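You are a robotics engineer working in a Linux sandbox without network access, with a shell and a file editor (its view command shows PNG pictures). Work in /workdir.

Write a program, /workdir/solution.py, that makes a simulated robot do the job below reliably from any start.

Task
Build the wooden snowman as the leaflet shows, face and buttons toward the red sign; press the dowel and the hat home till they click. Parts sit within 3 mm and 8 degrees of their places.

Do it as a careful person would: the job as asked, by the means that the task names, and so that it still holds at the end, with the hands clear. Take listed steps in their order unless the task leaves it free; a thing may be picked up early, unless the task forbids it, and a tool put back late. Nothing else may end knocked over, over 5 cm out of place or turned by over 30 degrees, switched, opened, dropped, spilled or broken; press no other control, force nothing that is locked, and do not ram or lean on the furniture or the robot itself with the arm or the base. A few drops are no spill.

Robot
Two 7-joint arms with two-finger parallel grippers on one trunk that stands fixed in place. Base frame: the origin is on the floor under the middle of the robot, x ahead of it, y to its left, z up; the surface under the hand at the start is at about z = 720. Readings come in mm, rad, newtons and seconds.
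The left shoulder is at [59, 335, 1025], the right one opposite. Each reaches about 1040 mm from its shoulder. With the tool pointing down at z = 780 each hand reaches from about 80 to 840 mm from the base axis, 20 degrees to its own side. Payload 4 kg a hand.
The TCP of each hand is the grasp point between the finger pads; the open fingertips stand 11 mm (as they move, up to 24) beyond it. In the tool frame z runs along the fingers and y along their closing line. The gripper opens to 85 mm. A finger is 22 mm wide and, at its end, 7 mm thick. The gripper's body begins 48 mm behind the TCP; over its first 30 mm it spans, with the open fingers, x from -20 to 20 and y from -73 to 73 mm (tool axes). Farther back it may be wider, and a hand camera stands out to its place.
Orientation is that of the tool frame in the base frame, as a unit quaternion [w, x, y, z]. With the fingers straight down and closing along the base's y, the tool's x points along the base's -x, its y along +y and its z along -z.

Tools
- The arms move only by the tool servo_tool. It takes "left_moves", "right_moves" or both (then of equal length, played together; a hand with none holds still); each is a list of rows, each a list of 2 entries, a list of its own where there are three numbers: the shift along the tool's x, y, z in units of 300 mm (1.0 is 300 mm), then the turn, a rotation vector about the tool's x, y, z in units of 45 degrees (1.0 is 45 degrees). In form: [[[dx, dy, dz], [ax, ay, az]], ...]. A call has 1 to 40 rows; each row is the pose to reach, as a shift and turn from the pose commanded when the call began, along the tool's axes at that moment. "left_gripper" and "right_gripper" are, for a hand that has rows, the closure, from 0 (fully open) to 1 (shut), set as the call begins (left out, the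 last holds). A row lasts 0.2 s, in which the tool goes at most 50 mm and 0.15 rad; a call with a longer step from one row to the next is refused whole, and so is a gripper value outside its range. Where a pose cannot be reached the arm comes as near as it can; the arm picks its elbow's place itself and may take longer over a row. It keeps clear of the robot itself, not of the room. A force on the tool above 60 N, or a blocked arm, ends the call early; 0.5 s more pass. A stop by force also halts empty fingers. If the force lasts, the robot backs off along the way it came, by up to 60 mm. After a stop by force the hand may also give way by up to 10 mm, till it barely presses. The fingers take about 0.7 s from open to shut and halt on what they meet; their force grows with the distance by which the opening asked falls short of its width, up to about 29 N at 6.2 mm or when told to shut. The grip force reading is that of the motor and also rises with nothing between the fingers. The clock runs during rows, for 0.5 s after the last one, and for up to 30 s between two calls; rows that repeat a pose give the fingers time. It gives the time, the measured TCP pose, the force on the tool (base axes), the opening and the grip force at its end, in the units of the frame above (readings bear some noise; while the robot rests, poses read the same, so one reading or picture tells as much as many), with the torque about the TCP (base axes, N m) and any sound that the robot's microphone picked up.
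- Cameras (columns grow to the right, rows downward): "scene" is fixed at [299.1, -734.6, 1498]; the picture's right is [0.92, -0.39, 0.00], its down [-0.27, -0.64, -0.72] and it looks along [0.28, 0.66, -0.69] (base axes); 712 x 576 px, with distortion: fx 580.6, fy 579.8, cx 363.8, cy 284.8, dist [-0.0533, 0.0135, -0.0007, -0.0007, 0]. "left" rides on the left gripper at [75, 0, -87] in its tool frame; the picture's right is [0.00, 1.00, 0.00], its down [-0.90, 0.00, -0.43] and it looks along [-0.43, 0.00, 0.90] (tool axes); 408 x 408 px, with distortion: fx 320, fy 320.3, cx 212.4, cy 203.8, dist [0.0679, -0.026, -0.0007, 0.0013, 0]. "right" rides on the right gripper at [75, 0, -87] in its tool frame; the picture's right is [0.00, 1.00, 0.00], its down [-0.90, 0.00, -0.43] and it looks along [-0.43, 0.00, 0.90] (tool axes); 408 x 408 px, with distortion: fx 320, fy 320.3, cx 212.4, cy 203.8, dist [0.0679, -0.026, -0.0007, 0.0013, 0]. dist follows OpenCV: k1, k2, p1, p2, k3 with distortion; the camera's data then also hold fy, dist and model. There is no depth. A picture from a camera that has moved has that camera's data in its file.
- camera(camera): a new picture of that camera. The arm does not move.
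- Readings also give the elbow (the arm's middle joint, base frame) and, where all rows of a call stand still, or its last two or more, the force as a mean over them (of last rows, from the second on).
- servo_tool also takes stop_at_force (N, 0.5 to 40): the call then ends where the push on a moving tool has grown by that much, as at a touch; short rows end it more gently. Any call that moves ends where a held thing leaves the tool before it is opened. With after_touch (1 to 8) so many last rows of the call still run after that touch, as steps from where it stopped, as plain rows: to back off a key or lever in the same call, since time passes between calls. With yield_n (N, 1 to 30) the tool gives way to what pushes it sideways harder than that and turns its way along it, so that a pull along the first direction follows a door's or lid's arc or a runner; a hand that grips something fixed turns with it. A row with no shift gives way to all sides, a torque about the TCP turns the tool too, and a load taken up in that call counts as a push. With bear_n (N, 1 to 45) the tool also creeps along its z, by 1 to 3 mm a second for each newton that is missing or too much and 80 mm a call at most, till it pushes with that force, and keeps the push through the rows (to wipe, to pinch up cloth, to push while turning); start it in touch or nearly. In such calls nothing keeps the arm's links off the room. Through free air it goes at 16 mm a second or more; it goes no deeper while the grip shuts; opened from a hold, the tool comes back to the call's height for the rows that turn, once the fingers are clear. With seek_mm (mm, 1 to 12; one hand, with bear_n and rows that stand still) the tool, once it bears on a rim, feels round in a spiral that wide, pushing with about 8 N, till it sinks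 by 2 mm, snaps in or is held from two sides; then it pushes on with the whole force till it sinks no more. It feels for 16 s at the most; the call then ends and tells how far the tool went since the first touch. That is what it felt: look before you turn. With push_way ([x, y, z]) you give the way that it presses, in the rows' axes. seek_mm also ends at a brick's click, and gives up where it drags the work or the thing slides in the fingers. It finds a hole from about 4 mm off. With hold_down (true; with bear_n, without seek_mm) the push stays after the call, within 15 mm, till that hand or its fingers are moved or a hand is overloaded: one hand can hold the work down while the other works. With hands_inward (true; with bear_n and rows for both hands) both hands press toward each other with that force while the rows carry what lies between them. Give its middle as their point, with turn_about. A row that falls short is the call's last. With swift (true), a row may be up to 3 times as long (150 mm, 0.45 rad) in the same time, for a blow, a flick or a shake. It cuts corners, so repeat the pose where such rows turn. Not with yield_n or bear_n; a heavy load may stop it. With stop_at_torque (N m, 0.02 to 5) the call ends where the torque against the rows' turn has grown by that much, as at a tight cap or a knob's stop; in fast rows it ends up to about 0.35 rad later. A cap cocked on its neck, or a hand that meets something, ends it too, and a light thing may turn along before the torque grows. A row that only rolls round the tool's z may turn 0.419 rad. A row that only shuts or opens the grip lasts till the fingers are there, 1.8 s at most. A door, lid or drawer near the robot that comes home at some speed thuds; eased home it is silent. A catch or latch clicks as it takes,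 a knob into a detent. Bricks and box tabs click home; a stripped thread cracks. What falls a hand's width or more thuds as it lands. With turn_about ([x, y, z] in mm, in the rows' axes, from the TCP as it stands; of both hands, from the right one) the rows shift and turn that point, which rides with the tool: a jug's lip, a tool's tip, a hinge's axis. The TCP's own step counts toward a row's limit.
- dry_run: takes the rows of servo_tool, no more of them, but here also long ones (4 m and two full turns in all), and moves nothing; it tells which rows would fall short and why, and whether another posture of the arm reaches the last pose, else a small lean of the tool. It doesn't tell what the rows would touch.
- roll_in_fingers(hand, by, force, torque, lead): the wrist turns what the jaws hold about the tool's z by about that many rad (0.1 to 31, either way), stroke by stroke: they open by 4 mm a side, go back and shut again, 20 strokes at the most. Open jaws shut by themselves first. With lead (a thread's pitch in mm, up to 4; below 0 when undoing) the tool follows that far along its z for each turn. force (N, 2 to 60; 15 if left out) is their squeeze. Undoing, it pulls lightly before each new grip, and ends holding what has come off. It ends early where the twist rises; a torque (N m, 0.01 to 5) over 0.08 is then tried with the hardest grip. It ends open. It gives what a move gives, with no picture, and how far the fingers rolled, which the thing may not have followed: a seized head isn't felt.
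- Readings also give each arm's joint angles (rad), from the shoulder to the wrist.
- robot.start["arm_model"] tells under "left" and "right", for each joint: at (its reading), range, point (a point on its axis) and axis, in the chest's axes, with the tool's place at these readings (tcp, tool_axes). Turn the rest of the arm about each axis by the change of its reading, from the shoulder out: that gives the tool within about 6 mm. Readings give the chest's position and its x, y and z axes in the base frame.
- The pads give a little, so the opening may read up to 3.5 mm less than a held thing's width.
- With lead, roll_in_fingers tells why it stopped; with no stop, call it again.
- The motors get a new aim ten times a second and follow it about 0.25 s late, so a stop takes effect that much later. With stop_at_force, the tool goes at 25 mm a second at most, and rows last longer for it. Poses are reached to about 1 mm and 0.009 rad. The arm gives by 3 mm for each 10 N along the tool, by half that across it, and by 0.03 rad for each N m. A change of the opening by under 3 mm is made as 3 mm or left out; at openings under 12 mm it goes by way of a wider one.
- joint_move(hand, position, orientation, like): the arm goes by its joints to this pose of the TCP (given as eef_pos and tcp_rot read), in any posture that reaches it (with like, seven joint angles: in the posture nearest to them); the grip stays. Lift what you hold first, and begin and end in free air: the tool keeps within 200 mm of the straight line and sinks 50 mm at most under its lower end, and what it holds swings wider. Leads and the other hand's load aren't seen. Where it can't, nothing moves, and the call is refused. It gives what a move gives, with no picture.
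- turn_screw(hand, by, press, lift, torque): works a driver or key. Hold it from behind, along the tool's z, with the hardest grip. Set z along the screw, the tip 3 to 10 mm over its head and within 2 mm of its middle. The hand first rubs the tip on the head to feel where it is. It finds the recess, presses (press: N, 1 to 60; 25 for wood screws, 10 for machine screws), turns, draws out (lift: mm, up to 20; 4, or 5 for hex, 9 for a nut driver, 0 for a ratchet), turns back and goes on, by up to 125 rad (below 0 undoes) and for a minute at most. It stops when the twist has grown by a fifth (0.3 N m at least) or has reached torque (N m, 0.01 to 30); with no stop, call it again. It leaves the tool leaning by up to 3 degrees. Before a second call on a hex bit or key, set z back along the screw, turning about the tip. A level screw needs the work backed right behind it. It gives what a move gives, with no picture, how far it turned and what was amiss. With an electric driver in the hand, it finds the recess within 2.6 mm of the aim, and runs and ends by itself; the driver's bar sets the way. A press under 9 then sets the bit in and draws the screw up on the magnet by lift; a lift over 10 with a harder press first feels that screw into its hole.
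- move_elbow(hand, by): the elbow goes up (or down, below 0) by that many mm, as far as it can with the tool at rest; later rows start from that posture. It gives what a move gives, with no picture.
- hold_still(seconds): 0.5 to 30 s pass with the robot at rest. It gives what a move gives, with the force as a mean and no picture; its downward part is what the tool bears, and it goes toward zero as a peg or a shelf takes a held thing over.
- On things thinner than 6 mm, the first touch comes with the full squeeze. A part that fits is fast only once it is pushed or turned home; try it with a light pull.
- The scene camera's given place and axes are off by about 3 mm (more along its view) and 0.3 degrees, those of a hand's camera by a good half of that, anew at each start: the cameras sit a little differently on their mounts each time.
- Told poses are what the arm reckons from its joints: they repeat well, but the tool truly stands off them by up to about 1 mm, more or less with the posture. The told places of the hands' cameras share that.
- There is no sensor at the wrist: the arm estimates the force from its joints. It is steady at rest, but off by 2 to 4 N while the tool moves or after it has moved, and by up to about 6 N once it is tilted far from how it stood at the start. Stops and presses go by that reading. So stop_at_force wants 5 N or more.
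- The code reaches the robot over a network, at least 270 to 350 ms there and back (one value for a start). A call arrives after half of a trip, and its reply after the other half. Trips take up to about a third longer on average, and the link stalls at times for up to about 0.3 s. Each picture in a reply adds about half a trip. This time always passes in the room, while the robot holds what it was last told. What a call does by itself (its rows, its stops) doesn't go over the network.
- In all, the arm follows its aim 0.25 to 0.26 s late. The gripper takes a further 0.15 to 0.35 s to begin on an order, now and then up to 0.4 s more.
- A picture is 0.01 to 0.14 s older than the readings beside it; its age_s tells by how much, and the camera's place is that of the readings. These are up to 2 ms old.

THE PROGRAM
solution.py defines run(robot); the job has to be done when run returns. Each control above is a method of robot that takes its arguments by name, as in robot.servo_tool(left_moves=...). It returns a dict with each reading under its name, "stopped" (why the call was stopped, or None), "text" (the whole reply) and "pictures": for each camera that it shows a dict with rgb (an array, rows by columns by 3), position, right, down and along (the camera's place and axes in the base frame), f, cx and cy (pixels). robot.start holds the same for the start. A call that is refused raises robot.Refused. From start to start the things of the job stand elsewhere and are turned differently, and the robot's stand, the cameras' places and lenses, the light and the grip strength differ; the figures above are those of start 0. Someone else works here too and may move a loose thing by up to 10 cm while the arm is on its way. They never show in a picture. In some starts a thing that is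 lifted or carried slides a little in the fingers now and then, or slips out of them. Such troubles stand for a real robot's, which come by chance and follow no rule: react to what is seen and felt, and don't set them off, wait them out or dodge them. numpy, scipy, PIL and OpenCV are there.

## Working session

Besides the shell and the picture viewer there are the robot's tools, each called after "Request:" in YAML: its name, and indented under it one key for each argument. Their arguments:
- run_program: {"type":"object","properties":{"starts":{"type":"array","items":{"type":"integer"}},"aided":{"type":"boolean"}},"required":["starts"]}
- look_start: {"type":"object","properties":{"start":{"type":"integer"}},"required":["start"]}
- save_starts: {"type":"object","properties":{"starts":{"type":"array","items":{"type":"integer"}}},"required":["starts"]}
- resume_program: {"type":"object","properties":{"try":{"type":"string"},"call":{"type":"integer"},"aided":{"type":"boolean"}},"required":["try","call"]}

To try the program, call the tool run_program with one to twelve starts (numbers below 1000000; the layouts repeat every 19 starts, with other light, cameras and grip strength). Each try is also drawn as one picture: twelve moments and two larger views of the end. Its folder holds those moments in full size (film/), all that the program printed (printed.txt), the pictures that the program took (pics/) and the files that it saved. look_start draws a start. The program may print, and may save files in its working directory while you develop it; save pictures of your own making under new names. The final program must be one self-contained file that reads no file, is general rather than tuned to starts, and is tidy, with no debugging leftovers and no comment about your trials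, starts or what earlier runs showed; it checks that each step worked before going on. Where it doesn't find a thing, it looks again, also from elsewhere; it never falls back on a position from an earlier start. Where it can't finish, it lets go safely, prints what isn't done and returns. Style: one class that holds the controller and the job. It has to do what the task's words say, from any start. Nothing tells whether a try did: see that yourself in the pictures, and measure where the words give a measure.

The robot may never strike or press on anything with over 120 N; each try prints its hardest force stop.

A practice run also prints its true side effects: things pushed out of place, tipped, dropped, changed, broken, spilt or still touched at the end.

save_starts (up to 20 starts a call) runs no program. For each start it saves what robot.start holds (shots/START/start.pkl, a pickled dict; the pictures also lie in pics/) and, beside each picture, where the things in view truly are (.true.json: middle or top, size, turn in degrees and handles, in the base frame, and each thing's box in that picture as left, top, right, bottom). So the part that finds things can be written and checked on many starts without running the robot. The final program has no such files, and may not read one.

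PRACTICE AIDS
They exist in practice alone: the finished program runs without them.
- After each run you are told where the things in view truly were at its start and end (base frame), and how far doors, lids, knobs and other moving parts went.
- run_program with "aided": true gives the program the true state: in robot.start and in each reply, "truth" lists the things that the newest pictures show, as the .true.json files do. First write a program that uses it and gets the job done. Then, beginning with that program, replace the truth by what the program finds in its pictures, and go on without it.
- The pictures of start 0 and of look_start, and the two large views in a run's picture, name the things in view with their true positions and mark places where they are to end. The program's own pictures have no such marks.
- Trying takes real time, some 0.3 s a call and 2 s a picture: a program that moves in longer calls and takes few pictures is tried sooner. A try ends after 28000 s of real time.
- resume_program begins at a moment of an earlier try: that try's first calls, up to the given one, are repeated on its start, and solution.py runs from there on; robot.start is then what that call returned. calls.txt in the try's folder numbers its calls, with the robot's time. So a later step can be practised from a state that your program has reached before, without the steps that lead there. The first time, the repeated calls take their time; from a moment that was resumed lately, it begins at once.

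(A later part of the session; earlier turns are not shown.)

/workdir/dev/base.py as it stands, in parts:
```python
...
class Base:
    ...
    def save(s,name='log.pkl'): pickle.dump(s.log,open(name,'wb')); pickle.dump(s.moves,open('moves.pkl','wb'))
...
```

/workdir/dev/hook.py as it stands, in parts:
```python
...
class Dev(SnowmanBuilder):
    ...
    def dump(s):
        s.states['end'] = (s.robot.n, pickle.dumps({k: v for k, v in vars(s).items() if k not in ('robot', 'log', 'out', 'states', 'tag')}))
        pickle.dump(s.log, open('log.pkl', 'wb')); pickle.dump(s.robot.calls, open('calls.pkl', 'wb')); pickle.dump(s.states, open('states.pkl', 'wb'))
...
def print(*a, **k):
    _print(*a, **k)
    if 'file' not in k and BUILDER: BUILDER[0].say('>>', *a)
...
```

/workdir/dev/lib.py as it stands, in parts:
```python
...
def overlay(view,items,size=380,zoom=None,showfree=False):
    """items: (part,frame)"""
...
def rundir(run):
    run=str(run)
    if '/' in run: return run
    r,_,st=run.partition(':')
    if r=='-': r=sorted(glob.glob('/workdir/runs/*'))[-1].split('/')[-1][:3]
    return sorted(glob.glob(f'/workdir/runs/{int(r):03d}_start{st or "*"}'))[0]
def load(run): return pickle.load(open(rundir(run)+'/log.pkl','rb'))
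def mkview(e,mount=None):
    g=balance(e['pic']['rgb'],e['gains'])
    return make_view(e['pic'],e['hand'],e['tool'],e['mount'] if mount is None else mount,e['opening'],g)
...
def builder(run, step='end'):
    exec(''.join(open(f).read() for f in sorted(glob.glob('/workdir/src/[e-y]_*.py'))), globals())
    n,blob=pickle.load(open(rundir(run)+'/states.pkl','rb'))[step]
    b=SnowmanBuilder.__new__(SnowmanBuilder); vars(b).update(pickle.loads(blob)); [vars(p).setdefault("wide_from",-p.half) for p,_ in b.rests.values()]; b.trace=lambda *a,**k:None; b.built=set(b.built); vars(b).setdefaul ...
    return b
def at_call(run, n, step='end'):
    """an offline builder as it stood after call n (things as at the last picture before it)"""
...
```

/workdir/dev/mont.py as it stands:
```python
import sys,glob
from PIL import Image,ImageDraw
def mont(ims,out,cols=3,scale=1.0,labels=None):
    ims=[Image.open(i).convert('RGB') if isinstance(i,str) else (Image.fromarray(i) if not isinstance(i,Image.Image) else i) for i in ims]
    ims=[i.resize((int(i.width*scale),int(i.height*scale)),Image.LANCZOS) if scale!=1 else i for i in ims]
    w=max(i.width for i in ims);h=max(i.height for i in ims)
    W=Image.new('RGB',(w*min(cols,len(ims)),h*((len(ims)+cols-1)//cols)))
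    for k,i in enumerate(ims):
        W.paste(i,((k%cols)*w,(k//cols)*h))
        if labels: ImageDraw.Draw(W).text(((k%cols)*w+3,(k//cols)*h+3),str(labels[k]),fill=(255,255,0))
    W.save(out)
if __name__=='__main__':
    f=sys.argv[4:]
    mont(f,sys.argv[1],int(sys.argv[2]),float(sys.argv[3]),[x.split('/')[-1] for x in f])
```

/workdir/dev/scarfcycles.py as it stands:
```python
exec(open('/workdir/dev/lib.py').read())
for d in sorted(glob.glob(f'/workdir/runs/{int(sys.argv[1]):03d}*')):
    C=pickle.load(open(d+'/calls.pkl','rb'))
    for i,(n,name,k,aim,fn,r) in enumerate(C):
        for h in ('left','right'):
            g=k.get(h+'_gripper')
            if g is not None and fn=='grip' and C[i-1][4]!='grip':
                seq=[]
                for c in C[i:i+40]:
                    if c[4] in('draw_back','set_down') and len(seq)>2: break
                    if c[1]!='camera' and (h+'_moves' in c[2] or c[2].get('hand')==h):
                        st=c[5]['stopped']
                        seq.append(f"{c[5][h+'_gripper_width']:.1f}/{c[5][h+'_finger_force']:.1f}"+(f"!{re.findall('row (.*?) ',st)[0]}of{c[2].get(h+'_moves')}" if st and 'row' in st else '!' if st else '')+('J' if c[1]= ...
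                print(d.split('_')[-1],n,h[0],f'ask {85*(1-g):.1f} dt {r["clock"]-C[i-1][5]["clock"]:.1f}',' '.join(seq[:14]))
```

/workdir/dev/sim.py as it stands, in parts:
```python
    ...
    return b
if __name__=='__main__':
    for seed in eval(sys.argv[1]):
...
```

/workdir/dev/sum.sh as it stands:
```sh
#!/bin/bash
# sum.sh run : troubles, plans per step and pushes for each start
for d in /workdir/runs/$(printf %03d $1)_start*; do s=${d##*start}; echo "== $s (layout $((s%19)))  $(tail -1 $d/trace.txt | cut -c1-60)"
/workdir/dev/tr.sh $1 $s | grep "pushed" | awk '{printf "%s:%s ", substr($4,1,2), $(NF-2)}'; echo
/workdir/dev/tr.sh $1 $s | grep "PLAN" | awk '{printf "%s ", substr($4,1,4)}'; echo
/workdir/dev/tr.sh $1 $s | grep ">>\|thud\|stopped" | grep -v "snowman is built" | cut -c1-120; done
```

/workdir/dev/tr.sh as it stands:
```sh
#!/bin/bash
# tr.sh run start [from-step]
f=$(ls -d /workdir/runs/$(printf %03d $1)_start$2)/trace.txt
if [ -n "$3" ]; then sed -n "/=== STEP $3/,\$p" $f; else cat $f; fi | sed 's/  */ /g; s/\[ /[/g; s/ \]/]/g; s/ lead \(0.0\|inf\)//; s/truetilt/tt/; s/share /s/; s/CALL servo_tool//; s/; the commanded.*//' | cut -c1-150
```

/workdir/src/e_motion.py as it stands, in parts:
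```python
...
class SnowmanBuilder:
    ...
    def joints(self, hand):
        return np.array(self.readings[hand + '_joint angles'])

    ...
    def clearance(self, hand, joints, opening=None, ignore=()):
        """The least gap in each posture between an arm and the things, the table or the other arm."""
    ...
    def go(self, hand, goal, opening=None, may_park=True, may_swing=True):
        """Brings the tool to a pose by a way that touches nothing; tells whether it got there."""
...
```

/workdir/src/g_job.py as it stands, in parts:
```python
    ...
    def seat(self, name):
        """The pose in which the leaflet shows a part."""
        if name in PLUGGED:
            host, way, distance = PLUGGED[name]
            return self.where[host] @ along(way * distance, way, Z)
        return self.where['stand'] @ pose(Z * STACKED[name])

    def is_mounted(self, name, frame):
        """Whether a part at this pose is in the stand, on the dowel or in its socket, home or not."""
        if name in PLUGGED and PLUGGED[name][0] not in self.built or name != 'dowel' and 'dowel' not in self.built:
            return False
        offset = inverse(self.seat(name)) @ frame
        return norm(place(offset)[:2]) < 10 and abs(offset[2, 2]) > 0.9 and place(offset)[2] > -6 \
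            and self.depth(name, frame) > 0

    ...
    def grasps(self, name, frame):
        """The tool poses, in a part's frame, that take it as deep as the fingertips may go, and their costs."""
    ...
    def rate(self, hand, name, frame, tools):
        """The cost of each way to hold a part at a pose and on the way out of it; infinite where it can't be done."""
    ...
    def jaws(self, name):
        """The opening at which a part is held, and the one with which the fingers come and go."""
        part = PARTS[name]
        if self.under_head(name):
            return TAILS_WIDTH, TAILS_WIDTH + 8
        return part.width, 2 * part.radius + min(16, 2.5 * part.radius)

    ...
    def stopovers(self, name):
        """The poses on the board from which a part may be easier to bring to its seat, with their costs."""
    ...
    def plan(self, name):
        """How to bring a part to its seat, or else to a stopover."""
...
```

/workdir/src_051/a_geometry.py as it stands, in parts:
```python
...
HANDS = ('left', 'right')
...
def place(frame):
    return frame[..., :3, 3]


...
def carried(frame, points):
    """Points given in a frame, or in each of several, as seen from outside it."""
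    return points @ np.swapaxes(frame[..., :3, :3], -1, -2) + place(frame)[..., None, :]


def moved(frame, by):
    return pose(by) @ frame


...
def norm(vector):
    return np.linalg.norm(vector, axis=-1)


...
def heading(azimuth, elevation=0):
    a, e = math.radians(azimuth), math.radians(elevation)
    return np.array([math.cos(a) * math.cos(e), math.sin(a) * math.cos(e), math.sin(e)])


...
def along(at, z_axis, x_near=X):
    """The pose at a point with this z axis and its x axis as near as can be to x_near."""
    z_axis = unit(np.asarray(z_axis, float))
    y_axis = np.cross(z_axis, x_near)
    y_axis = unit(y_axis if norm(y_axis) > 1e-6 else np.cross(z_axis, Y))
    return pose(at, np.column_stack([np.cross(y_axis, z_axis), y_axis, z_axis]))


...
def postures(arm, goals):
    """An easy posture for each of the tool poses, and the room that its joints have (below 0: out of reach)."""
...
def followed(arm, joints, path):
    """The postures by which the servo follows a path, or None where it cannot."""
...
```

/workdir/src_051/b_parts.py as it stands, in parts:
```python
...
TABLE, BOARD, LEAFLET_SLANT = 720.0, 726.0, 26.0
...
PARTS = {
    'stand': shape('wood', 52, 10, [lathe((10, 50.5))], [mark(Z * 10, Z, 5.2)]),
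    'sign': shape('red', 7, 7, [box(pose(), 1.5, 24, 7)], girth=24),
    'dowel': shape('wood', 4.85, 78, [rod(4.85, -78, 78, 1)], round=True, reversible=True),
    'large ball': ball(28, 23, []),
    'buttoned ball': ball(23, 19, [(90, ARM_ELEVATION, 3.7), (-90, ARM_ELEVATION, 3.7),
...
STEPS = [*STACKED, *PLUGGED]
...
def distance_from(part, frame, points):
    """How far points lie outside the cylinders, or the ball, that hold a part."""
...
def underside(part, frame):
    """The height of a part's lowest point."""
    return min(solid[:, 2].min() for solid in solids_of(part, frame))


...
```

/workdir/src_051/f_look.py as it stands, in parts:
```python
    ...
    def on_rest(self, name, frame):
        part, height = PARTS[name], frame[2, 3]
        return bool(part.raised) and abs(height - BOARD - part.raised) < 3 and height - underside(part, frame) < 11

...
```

```bash
cd /workdir; dev/sum.sh 55 | cut -c1-220 | grep -v "no hand can get"; sed -n 60,90p dev/lib.py
```

```text
== 212 (layout 3)  [660 1386s] >> The snowman is built.
do:-0.9 do:-9.0 do:-2.9 la:-0.0 la:-142.1 bu:-0.7 bu:-95.8 sc:-0.5 sc:-58.0 he:-0.4 he:-50.5 br:-0.7 br:-17.8 cr:0.0 cr:-12.2 cr:1.9 no:-2.7 no:-4.2 no:-2.8 no:-7.0 no:-11.7 no:65.5 cr:1.7 le:-6.5 le:-15.5 cr:1.8 ri:-6.8
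dowe larg butt scar head head brim crow nose nose left righ 
[565 1119s] >> REFUSED joint_move it found no way there; nothing moved
== 213 (layout 4)  [606 1275s] >> The snowman is built.
do:-0.6 do:-9.1 do:-2.0 la:-0.7 la:-141.3 bu:-1.1 bu:-96.4 sc:-0.4 sc:-58.1 he:-0.4 he:-50.1 br:-0.8 br:-18.2 cr:-0.7 cr:-12.3 cr:3.5 no:-6.5 no:-11.7 no:65.5 cr:2.8 le:-7.3 le:-14.2 cr:3.6 ri:-6.8 ri:-15.9 tw:-1.1 
dowe larg butt scar head brim crow nose nose left righ 
== 214 (layout 5)  [675 1497s] >> The snowman is built.
do:-0.3 do:-7.4 do:-3.2 la:-0.4 la:-140.6 bu:-0.2 bu:-96.2 sc:-0.1 sc:-58.1 he:0.0 he:-50.0 br:0.4 br:-17.9 cr:-0.6 cr:-12.1 cr:2.5 no:-6.4 no:-12.6 no:65.5 cr:1.6 le:-6.8 le:-14.8 cr:2.5 ri:-6.8 ri:-15.8 tw:-0.9 no:65.5
dowe larg butt scar head brim crow nose nose left righ butt 
== 215 (layout 6)  [643 1382s] >> The snowman is built.
do:-1.1 do:-9.3 do:-1.3 la:-0.8 la:-141.8 bu:-0.4 bu:-95.7 sc:-1.1 sc:-58.2 he:-0.7 he:-50.0 br:0.2 br:-17.7 cr:6.0 cr:5.6 cr:-0.1 cr:-12.3 cr:1.5 no:-6.8 no:-11.9 no:65.5 cr:1.8 le:-7.0 le:-14.5 cr:1.5 ri:-6.5 ri:-15.7 
dowe larg butt scar head brim crow nose nose left righ 
[182 369s]  stopped in row 1 (left hand): the held thing left the tool
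== 216 (layout 7)  [618 1293s] >> The snowman is built.
do:-0.5 do:-7.8 do:-2.8 la:-0.8 la:-141.9 bu:-0.7 bu:-95.9 sc:-0.8 sc:-58.0 he:-0.9 he:-49.7 br:-0.7 br:-18.5 cr:0.1 cr:-12.6 cr:2.0 no:-7.6 no:-13.1 no:65.5 cr:2.2 le:-6.3 le:-14.7 cr:2.1 ri:-7.0 ri:-14.9 tw:-1.4 
dowe larg butt scar head brim crow nose nose left righ 
== 217 (layout 8)  [535 1111s] >> Not done: left twig, right twig
do:-0.2 do:-9.0 do:-2.5 la:-1.0 la:-141.9 bu:-0.9 bu:-96.0 sc:0.6 sc:-57.1 he:-0.6 he:-49.6 br:-0.6 br:-17.4 cr:-0.7 cr:-11.8 cr:1.9 no:-7.4 no:-13.4 no:65.5 
dowe larg butt scar head brim crow nose nose left 
[351 695s]  stopped in row 1 (right hand): the held thing left the tool
[351 696s] >> nose: the nose slipped out of the fingers
[370 733s] >> nose: cannot make out how the nose lies
[476 965s]  stopped in row 12 (left hand): the held thing left the tool
[476 968s] >> left twig: the left twig slipped out of the fingers
[535 1111s] >> Not done: left twig, right twig
== 218 (layout 9)  [639 1389s] >> The snowman is built.
do:0.1 do:-9.6 do:-2.7 la:-0.9 la:-141.8 bu:-1.2 bu:-95.8 sc:-1.8 sc:-59.1 he:-0.0 he:-50.0 br:-0.6 br:-18.4 cr:5.5 cr:5.1 cr:-0.7 cr:-13.2 cr:1.5 no:-6.7 no:-10.5 no:65.5 cr:1.8 le:-6.7 le:-15.4 cr:1.2 ri:-6.2 ri:-15.8 
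dowe larg butt scar head brim crow nose nose left righ 
[117 245s] >> REFUSED joint_move it found no way there; nothing moved
[206 432s]  stopped in row 5 (left hand): the held thing left the tool
== 219 (layout 10)  [795 1728s] >> The snowman is built.
do:1.0 do:-8.8 do:-3.3 la:4.6 la:-0.4 la:-142.2 bu:-0.5 bu:-96.3 sc:-0.1 sc:-57.5 he:0.1 he:-49.7 br:-0.4 br:-18.1 cr:-0.1 cr:-12.5 cr:1.8 no:-6.7 no:-12.3 no:65.6 cr:1.8 le:-6.2 le:-15.7 cr:0.9 ri:-6.6 ri:-15.3 tw:-2.6 
dowe larg butt scar head head brim crow nose nose left righ head butt head 
== 220 (layout 11)  [618 1268s] >> The snowman is built.
do:0.4 do:-14.3 la:-0.0 la:-141.6 bu:-0.5 bu:-96.2 sc:0.8 sc:-58.3 he:-0.4 he:-49.8 br:-0.4 br:-18.4 cr:-1.0 cr:-12.2 cr:1.3 no:-7.2 no:-10.7 no:65.7 cr:1.8 le:-7.3 le:-15.2 cr:1.5 ri:-6.2 ri:-15.6 tw:-1.7 
dowe larg butt scar head head brim crow nose nose left righ 
== 221 (layout 12)  [691 1466s] >> The snowman is built.
do:-1.3 do:-8.4 do:-3.0 la:-0.0 la:-141.6 bu:0.3 bu:-95.9 sc:-1.6 sc:-58.1 he:-0.1 he:-49.9 br:-0.6 br:-17.7 cr:-0.5 cr:-12.3 cr:1.3 no:-7.8 no:-10.2 no:65.7 cr:1.5 le:-6.3 le:-15.1 cr:1.3 ri:-6.1 ri:-15.6 tw:-2.1 no:65.
dowe larg butt scar scar head brim crow nose nose left righ butt 
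[528 1056s] >> REFUSED joint_move it found no way there; nothing moved
[530 1058s] >> REFUSED joint_move it found no way there; nothing moved
== 222 (layout 13)  [734 1567s] >> The snowman is built.
do:2.9 do:-8.0 do:-3.9 la:-0.5 la:-142.1 bu:-0.5 bu:-96.9 sc:0.8 sc:-57.4 he:-1.0 he:-50.0 br:-0.6 br:-18.2 cr:0.4 cr:-12.3 cr:1.4 no:-6.4 no:-10.5 no:65.5 cr:1.5 le:-6.3 le:-15.6 cr:1.2 ri:-6.3 ri:-15.3 tw:-1.5 no:65.5 
dowe larg butt scar scar head brim crow nose nose left righ butt 
[192 390s]  stopped in row 20 (left hand): the held thing left the tool
[194 397s] >> scarf: cannot see how the scarf sits in the fingers
[242 499s]  stopped in row 2 (right hand): the held thing left the tool
== 223 (layout 14)  [937 1990s] >> The snowman is built.
do:1.3 do:-8.0 do:-3.4 la:0.1 la:-141.8 bu:-0.0 bu:-95.4 sc:0.9 sc:-57.7 he:-0.9 he:-49.7 br:-0.3 br:-18.1 cr:5.9 cr:5.8 cr:-0.2 cr:-11.0 cr:0.8 cr:0.9 no:-2.0 no:-1.6 no:-1.9 no:-2.1 no:-2.1 cr:0.5 no:-6.1 no:-12.2 no:6
dowe larg butt butt butt scar head brim crow nose nose nose left righ scar head head 
[151 301s]  stopped in row 4 (right hand): the held thing left the tool
[151 303s] >> buttoned ball: the buttoned ball slipped out of the fingers
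[260 536s]  stopped in row 2 (left hand): the held thing left the tool
[561 1095s] >> nose: the nose does not go in
    b=builder(run, step)
    for k,name,kw,aim,fn,r in pickle.load(open(rundir(run)+'/calls.pkl','rb')):
        if k<=n: b.readings.update(r)
    e=[e for e in load(run) if e['n']<=n][-1]
    b.where=dict(e['where']); b.built=set(e['built']); b.held={h:l and Record(**l) for h,l in e['held'].items()}
    b.aim={h:b.tool(h) for h in HANDS}
    b.trace_push=b.trace_plan=b.trace
    return b
def fake(b, verbose=True):
    """lets an offline builder move by the model's kinematics"""
    def put(hand, T, j):
        b.aim[hand]=T; b.readings[hand+'_eef_pos']=place(T); b.readings[hand+'_tcp_rot']=np.roll(Rotation.from_matrix(T[:3,:3]).as_quat(),1); b.readings[hand+'_joint angles']=j
    def servo(hand, path, opening=None, **k):
        j=followed(b.arms[hand], b.joints(hand), path)
        if verbose: print('   servo',hand,len(path),opening,place(path[-1]).round(), 'FAIL' if j is None else f'clear {b.clearance(hand,j,opening).min():.1f}')
        if j is None: return False
        put(hand,path[-1],j[-1])
        if opening is not None: b.readings[hand+'_gripper_width']=opening
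        return True
    def swing(hand,goal,posture):
        if verbose: print('   swing',hand,place(goal).round())
        put(hand,goal,posture); return True
    b.servo=servo; b.swing_over=swing; b.prodded=getattr(b,'prodded',set()); b.trace_push=b.trace_plan=b.trace
    return b
```

```bash
cd /workdir; sed -i "s/if g is not None and fn=='grip' and C/if g is not None and g<0.9 and fn=='grip' and C/" dev/scarfcycles.py; python - <<'E'
exec(open('/workdir/dev/lib.py').read())
for run,n in (('55:222',191),('47:51',192)):
    b=at_call(run,n); h='left'
    C=pickle.load(open(rundir(run)+'/calls.pkl','rb'))
    print(run,[(c[0],c[4],c[2].get('left_moves'),round(c[5]['clock'],1)) for c in C[n-2:n+4]])
    L=[e for e in load(run) if e['n']>n][0]
    b.held[h]=Record(**L['held'][h]); b.where.pop('scarf',None); b.prodded=set()
    def servo(hand,path,opening=None,**k):
        j=followed(b.arms[hand],b.joints(hand),path)
        for i,(p,q) in enumerate(zip(path,j)):
            if i>11: print(i+1,place(p).round(),q.round(2),'dq',abs(q-j[i-1]).max().round(2))
        return True
    b.servo=servo
    b.go(h,L['tool'])
    print('real end',[c[5]['left_joint angles'] for c in C[n:n+2]])
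E
```

```text
Traceback (most recent call last):
  File "<stdin>", line 5, in <module>
KeyError: 'clock'
```

```bash
cd /workdir; python - <<'E'
exec(open('/workdir/dev/lib.py').read())
for run,n in (('55:222',191),('47:51',192)):
    b=at_call(run,n); h='left'
    C=pickle.load(open(rundir(run)+'/calls.pkl','rb'))
    print(run,[(c[0],c[4],c[2].get('left_moves'),round(c[5].get('clock',0),1)) for c in C if n-2<c[0]<n+4])
    L=[e for e in load(run) if e['n']>n][0]
    b.held[h]=Record(**L['held'][h]); b.where.pop('scarf',None); b.prodded=set()
    def servo(hand,path,opening=None,**k):
        j=followed(b.arms[hand],b.joints(hand),path)
        for i,(p,q) in enumerate(zip(path,j)):
            if i>9: print(i+1,place(p).round(),q.round(2),'dq',abs(q-j[i-1]).max().round(2))
        return True
    b.servo=servo
    b.go(h,L['tool'])
    print('real end',[c[5].get('left_joint angles') for c in C if n<c[0]<n+3])
E
```

```text
55:222 [(190, 'grip', 2, 388.5), (191, 'carry', 4, 390.1), (192, '<genexpr>', 24, 395.2), (193, '<genexpr>', 6, 397.2), (194, 'sight', None, 0)]
11 [609. 202. 970.] [-0.18  0.61 -0.57  1.39  0.23  1.04  0.43] dq 0.16
12 [611. 172. 970.] [-0.08  0.61 -0.52  1.37  0.24  1.04  0.27] dq 0.16
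13 [614. 142. 970.] [ 0.02  0.62 -0.47  1.34  0.26  1.04  0.11] dq 0.16
14 [616. 112. 970.] [ 0.12  0.63 -0.42  1.29  0.27  1.05 -0.05] dq 0.16
15 [619.  82. 970.] [ 0.22  0.66 -0.38  1.24  0.29  1.08 -0.2 ] dq 0.15
16 [621.  52. 970.] [ 0.31  0.69 -0.33  1.18  0.3   1.1  -0.35] dq 0.15
17 [624.  23. 970.] [ 0.4   0.72 -0.29  1.1   0.31  1.14 -0.49] dq 0.14
18 [626.  -7. 970.] [ 0.48  0.77 -0.24  1.01  0.32  1.19 -0.62] dq 0.13
19 [629. -37. 970.] [ 0.56  0.82 -0.2   0.9   0.32  1.25 -0.75] dq 0.13
20 [632. -67. 970.] [ 0.63  0.88 -0.16  0.77  0.33  1.32 -0.87] dq 0.13
21 [632. -67. 947.] [ 0.63  0.89 -0.16  0.83  0.33  1.26 -0.88] dq 0.06
22 [632. -67. 924.] [ 0.63  0.91 -0.16  0.88  0.34  1.2  -0.9 ] dq 0.06
23 [632. -67. 924.] [ 0.63  0.91 -0.16  0.88  0.34  1.2  -0.9 ] dq 0.0
real end [[0.497, 0.775, -0.237, 0.998, 0.326, 1.196, -0.656], [0.628, 0.908, -0.154, 0.869, 0.333, 1.204, -0.895]]
47:51 [(191, 'grip', 2, 392.9), (192, 'carry', 4, 394.5), (193, '<genexpr>', 29, 401.5), (194, 'sight', None, 0), (195, 'insert', 6, 404.0)]
11 [ 602.  292. 1060.] [-0.35  0.55 -0.52  1.17  0.05  1.36  1.03] dq 0.16
12 [ 604.  262. 1060.] [-0.27  0.54 -0.49  1.18  0.06  1.33  0.87] dq 0.16
13 [ 607.  232. 1060.] [-0.18  0.53 -0.46  1.19  0.07  1.31  0.71] dq 0.16
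14 [ 609.  203. 1060.] [-0.09  0.53 -0.43  1.18  0.09  1.29  0.54] dq 0.16
15 [ 611.  173. 1060.] [ 0.    0.54 -0.39  1.16  0.11  1.29  0.38] dq 0.16
16 [ 614.  143. 1060.] [ 0.09  0.55 -0.36  1.13  0.13  1.29  0.22] dq 0.16
17 [ 616.  113. 1060.] [ 0.19  0.57 -0.32  1.08  0.16  1.3   0.06] dq 0.16
18 [ 618.   83. 1060.] [ 0.28  0.6  -0.28  1.03  0.18  1.32 -0.1 ] dq 0.16
19 [ 621.   53. 1060.] [ 0.36  0.63 -0.25  0.96  0.2   1.35 -0.25] dq 0.15
20 [ 623.   23. 1060.] [ 0.45  0.68 -0.21  0.88  0.22  1.39 -0.39] dq 0.14
21 [ 625.   -7. 1060.] [ 0.52  0.73 -0.17  0.78  0.24  1.44 -0.53] dq 0.14
22 [ 628.  -36. 1060.] [ 0.6   0.8  -0.13  0.64  0.25  1.5  -0.66] dq 0.13
23 [ 630.  -66. 1060.] [ 0.66  0.89 -0.1   0.46  0.26  1.6  -0.77] dq 0.18
24 [ 630.  -66. 1033.] [ 0.66  0.87 -0.1   0.59  0.26  1.49 -0.79] dq 0.13
25 [ 630.  -66. 1006.] [ 0.65  0.86 -0.1   0.69  0.26  1.4  -0.82] dq 0.1
26 [630. -66. 979.] [ 0.65  0.87 -0.1   0.77  0.27  1.32 -0.83] dq 0.08
27 [630. -66. 952.] [ 0.65  0.88 -0.1   0.84  0.27  1.25 -0.85] dq 0.08
28 [630. -66. 924.] [ 0.65  0.89 -0.09  0.9   0.28  1.18 -0.87] dq 0.07
29 [630. -66. 924.] [ 0.65  0.89 -0.09  0.9   0.28  1.18 -0.87] dq 0.0
real end [[0.644, 0.89, -0.105, 0.899, 0.284, 1.175, -0.873], None]
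```

```bash
cd /workdir; sed -n 84,168p src/b_parts.py; python - <<'E'
exec(open('/workdir/dev/lib.py').read())
L=load('55:217')
ims=[]
for e in L:
    if e['n'] in (498,501,507,509):
        v=mkview(e); f=e['fits'][-1]
        ims.append(overlay(v,[(PARTS['left twig'],f[1])],zoom=1.6))
from PIL import Image
Image.fromarray(np.hstack(ims)).save('v/a.png')
E
```

```text
    'buttoned ball': ball(23, 19, [(90, ARM_ELEVATION, 3.7), (-90, ARM_ELEVATION, 3.7),
                                   (0, 24, 2.5), (0, 0, 2.5), (0, -24, 2.5)]),
    'scarf': scarf(),
    'head': ball(19, 16, [(0, 0, 3.5), (24, 25, 2.0), (-24, 25, 2.0), (37, -20, 1.3), (-37, -20, 1.3),
                          (19, -32, 1.3), (-19, -32, 1.3), (0, -35, 1.3)]),
    'brim': shape('dark', 23, 2.5, [rod(23, -2.5, 2.5, 0.5)], bore(2.5, 6), raised=11.5, round=True, reversible=True),
    'crown': shape('dark and green', 14.8, 13, [lathe((-13, 14.7), (12, 14.5), (13, 13.5))], round=True, sure=0.6),
    'nose': shape('orange', 5.5, 20, [lathe((-8.3, 5.5), (4.5, 5.5), (20.5, 1.5)), rod(3.2, -19.4, -7, 0.8)],
                  raised=16, sure=0.7),
    'left twig': twig(),
    'right twig': twig(),
}
STANDING_DOWEL, DOWEL_TOP = cut(PARTS['dowel'], -48, 80), cut(PARTS['dowel'], 58, 80)

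# The leaflet's steps: the height of each stacked part over the stand's middle, and for each plugged part its host,
# the direction of its socket and how far its middle lies from the host's.
STACKED = {'dowel': 74, 'large ball': 33, 'buttoned ball': 75, 'scarf': 98, 'head': 118, 'brim': 136.5, 'crown': 152}
PLUGGED = {'nose': ('head', heading(0), 27), 'left twig': ('buttoned ball', heading(-90, ARM_ELEVATION), 40),
           'right twig': ('buttoned ball', heading(90, ARM_ELEVATION), 40)}
STEPS = [*STACKED, *PLUGGED]
HOSTS = {**dict.fromkeys(STACKED, 'dowel'), 'dowel': 'stand', **{name: entry[0] for name, entry in PLUGGED.items()}}
PRESSED, FACING, TWIGS = ('dowel', 'crown'), ('buttoned ball', 'scarf', 'head'), ('left twig', 'right twig')
SOCKET_DEPTH = 13.0

# How far a part that has a front may be turned before it is set right.
LEEWAY = {'buttoned ball': 2.5, 'scarf': 4, 'head': 3}

# What the kit's parts rest on at first, as cylinders along each part: radius, half length and height of the middle.
RESTS = {'dowel': (12.5, 15, 15), 'brim': (18, 4.5, 4.5), 'nose': (11, 18, 8), **dict.fromkeys(TWIGS, (8, 27, 10))}


def distance_from(part, frame, points):
    """How far points lie outside the cylinders, or the ball, that hold a part."""
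    local = (points - place(frame)) @ frame[:3, :3]
    out, up = norm(local[..., :2]), local[..., 2]
    gap = np.minimum(*(np.hypot(np.maximum(out - radius, 0), up - np.clip(up, low, part.half))
                       for radius, low in ((part.radius, -part.half), (part.girth, part.wide_from))))
    return np.maximum(gap, norm(local) - part.radius) if part.colour == 'white' else gap


def balls_of(part, frame):
    """Balls (x, y, z, radius) that cover a part."""
    size = min(part.girth, part.half)
    centres = RING[::6] * (part.girth - size) if part.girth > part.half else \
        np.outer(np.linspace(-1, 1, 9) * (part.half - size), Z)
    return np.column_stack([carried(frame, centres), np.full(len(centres), size)])


def solids_of(part, frame):
    return [carried(frame, solid) for solid in part.solids]


def underside(part, frame):
    """The height of a part's lowest point."""
    return min(solid[:, 2].min() for solid in solids_of(part, frame))


def restings(name):
    """The ways in which a part may rest over the origin, the usual one first: (model, poses)."""
    part = PARTS[name]
    standing = [pose(Z * (BOARD + part.half))]

    def lying(height, yaws, slope=0):
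        return [along(Z * (BOARD + height), heading(yaw, slope), Z) for yaw in yaws]
    if name in PLUGGED:
        leaning = [frame for slope in (-33, 33) for frame in lying(part.raised, range(0, 360, 10), slope)]
        return [(part, lying(height, range(0, 360, 10))) for height in (part.raised, part.radius)] + [(part, leaning)]
    return {'dowel': [(STANDING_DOWEL, standing), (part, lying(part.radius, range(0, 180, 4)))],
            'scarf': [(part, [standing[0] @ turn(Z * yaw) for yaw in range(0, 360, 15)])],
            'brim': [(part, [pose(Z * (BOARD + PARTS['brim'].raised))]), (part, standing)],
            'crown': [(part, standing), (part, lying(part.radius, range(0, 180, 15)))]}.get(name, [(part, standing)])


def righted(name, frame):
    """Of the poses in which a part looks the same, the one whose z, or for a plugged part whose x, is most up."""
    if name == 'nose' or name in ('dowel', 'crown') and abs(frame[2, 2]) < 0.5:
        return along(place(frame), frame[:3, 2], Z)
    if name in PLUGGED:
        return frame if frame[2, 0] > 0 else frame @ turn(Z * 180)
    if frame[2, 2] < 0 and (PARTS[name].reversible or name == 'scarf'):
        return frame @ turn(heading(TAILS) * 180)
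    return frame


def holds(name, on_rest, under_head):
```

View /workdir/v/a.png

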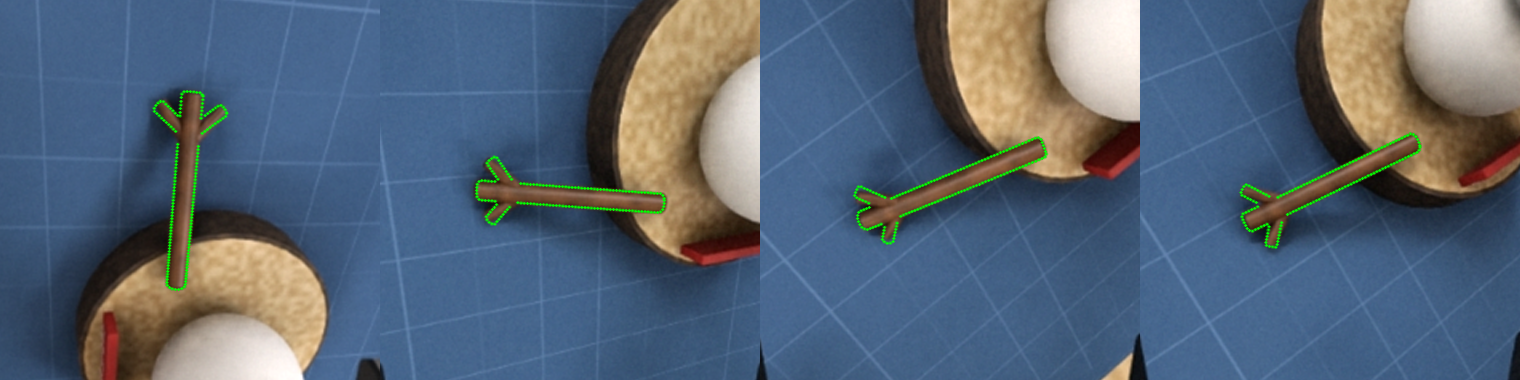

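```bash
cd /workdir; grep -n "^def twig" -A10 src/b_parts.py; grep -n "^def gripper_balls" -A22 src/a_geometry.py; grep -n "^def tool" -A6 src/a_geometry.py; python - <<'E'
exec(open('/workdir/dev/lib.py').read())
b=builder('55:217'); b.tried=[]; name='left twig'; F=b.where[name]
print(F.round(2), b.where['stand'][:3,3], b.on_rest(name,F), underside(PARTS[name],F))
tools,costs=b.grasps(name,F)
for t,c in zip(tools,costs):
    at=F@t
    print('tool',place(at).round(1),'z',at[:3,2].round(2),'y',at[:3,1].round(2),'cost',round(c))
for h in HANDS:
    print(h,b.rate(h,name,F,tools))
    j,room=postures(b.arms[h],F@tools); print(room,[b.clearance(h,j,o,(name,name+' rest','other arm')).round(1) for o in b.jaws(name)])
print(len(list(b.stopovers(name))),[c for _,c in b.stopovers(name)])
E
```

```text
54:def twig():
55-    branches = [carried(along(Z * 19, (0, side * 10.5, 8)), rod(1.9, 0, 13.2, 0.4)) for side in (1, -1)]
56-    return shape('brown', 3.25, 32, [rod(3.25, -32.3, 31.3, 0.8)] + branches, girth=11, wide_from=17, raised=16,
57-                 sure=0.68)
58-
59-
60-def scarf():
61-    ring = lathe(*[(4 * math.sin(a), 16 + 4 * math.cos(a)) for a in np.linspace(-1.5, 1.5, 11)])
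62-    tails = [box(turn(Z * (TAILS + a)) @ pose(X * 22), 8, 3.5, 2) for a in (13, -13)]
63-    return shape('red', 20, 4, [ring] + tails, bore(4, 5.5), soft=True, width=36.5)
64-
222:def gripper_balls(opening):
223-    """Balls (x, y, z, radius) in the tool frame that cover the fingers, the gripper, its camera and the wrist."""
224-    tip, half = fingertip(opening), opening / 2
225-    balls = [(0, 0, -69, 20), (0, 0, -110, 42), (0, 0, -150, 46), (-45, 0, -115, 16), (75, 0, -87, 22),
226-             (55, 0, -108, 16), (0, 0, -200, 46), (0, 0, -250, 46), (0, 0, -305, 52)]
227-    for side in (1, -1):
228-        balls += [(x, side * (half + 3.5), tip - back, 3.5) for x in (-7.5, 0, 7.5) for back in (3.5, 14, 25)]
229-        balls += [(0, side * (half + 13), tip - 44, 14), (0, side * (half / 2 + 26), -42, 18),
230-                  (0, side * (50 + half / 10), -62, 20), (0, side * 25, -69, 20), (45, side * 22, -162, 27)]
231-    return np.array(balls)
232-
233-
234-def arm_balls(arm, joints, in_tool):
235-    """The balls that cover the hand, with what it holds, and the forearm in each posture."""
236-    frame, points, _ = forward(arm, joints)
237-    share = np.linspace(0.15, 1, 6)[:, None]
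238-    forearm = points[..., 5:6, :] * (1 - share) + points[..., 3:4, :] * share
239-    return np.concatenate([carried(frame, in_tool[:, :3]), forearm], -2), np.r_[in_tool[:, 3], [52] * len(share)]
120:def tool(at, azimuth=0, tilt=0, roll=0):
121-    """A tool pose whose fingers lean toward an azimuth; its camera is below at roll 0 and on top at 180."""
122-    return pose(at) @ turn(Z * azimuth) @ turn(Y * -tilt) @ DOWN @ turn(Z * roll)
123-
124-
125-# ---------------------------------------------------------------- arm and gripper
126-
[[  0.04   1.     0.08 577.04]
 [  0.41  -0.09   0.91   1.66]
 [  0.91   0.    -0.41 742.  ]
 [  0.     0.     0.     1.  ]] [592.8  -64.46 736.  ] False 726.4793721313672
tool [577.2   4.  764.2] z [-0.04 -0.41 -0.91] y [ 1.   -0.09  0.  ] cost 33
tool [577.2   4.  764.2] z [-0.04 -0.41 -0.91] y [-1.    0.09  0.  ] cost 33
left [inf inf]
[0.98 1.09] [array([-1.1, -5. ]), array([-1.5, -5. ])]
right [inf inf]
[0.3 0.3] [array([-1.1, -5. ]), array([-1.5, -5. ])]
12 [inf, np.float64(34.09316385937997), np.float64(83.06215195908169), inf, np.float64(62.903644176615124), inf, inf, inf, np.float64(29.01683437876797), np.float64(29.01683437876797), inf, inf]
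```

```bash
cd /workdir; cat > dev/t_drop.py <<'E'
# t_drop.py : share of landing poses near the stand for which there is a plan
exec(open('/workdir/dev/lib.py').read())
import multiprocessing as mp
def sample(b,name,kind,rng):
    part=PARTS[name]; c=place(b.where['stand'])*[1,1,0]; top=BOARD+20
    for _ in range(10000):
        a=rng.uniform(0,360); yaw=rng.uniform(0,360)
        if kind=='board': F=along(c+heading(a)*rng.uniform(52,100)+Z*(BOARD+part.radius),heading(yaw),Z)
        elif kind=='top': F=along(c+heading(a)*rng.uniform(24,49)+Z*(top+part.radius),heading(yaw),Z)
        else:
            L=rng.uniform(part.half+1,2*part.half-2); slope=math.degrees(math.asin(min(20/L,.9)))
            down=heading(a+rng.uniform(-45,45),-slope)
            F=along(c+heading(a)*51+Z*top+down*(L-part.half),down*rng.choice([1,-1]),Z)
            F=moved(F,Z*(BOARD-underside(part,F)))
            while distance_from(PARTS['stand'],b.where['stand'],carried(F,np.outer(np.linspace(-1,1,40)*part.half,Z))).min()<part.radius-1.5: F=moved(F,heading(a)*.5)
        P=carried(F,np.outer(np.linspace(-1,1,30)*(part.half-2),Z))
        rad=part.radius-.3
        sign=(abs((P-place(b.where['sign']))@b.where['sign'][:3,:3])<np.array([1.5,24,7])+rad).all(1).any()
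        if not sign and (norm(P-place(b.where['large ball']))-28).min()>rad and (kind!='board' or norm((P-c)[:,:2]).min()>52+rad): return F
def job(a):
    run,name,kind,seed=a
    b=builder(run); b.tried=[]; b.trace_plan=b.trace
    b.built=set(STEPS[:STEPS.index(name)]); b.held={h:None for h in HANDS}
    for n in STEPS:
        if n in b.built: b.where[n]=b.seat(n)
        else: b.where.pop(n,None)
    b.where[name]=F=sample(b,name,kind,np.random.default_rng(seed))
    t=time.time()
    try: p=b.plan(name); r='seat' if b.is_mounted(name,p.target) else 'stop'
    except RuntimeError: r='none'
    return a,r,F,time.time()-t
if __name__=='__main__':
    N=int(sys.argv[1]); names=sys.argv[2:] or ['left twig','right twig','nose']
    J=[(['55:217','55:213'][s%2],n,k,s) for n in names for k in ('board','lean','top') for s in range(N)]
    with mp.Pool(mp.cpu_count()) as pool: R=pool.map(job,J,chunksize=1)
    pickle.dump(R,open('/workdir/v/drop.pkl','wb'))
    for n in names:
        for k in ('board','lean','top'):
            rs=[r for a,r,F,t in R if a[1:3]==(n,k)]
            print(n,k,{x:rs.count(x) for x in ('seat','stop','none')},f'{max(t for a,r,F,t in R if a[1:3]==(n,k)):.0f}s')
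E
nproc; OMP_NUM_THREADS=1 timeout 550 python dev/t_drop.py 24 "left twig" nose
```

```text
2
left twig board {'seat': 4, 'stop': 12, 'none': 8} 1s
left twig lean {'seat': 0, 'stop': 6, 'none': 18} 1s
left twig top {'seat': 3, 'stop': 1, 'none': 20} 1s
nose board {'seat': 7, 'stop': 7, 'none': 10} 1s
nose lean {'seat': 0, 'stop': 3, 'none': 21} 1s
nose top {'seat': 0, 'stop': 1, 'none': 23} 1s
```

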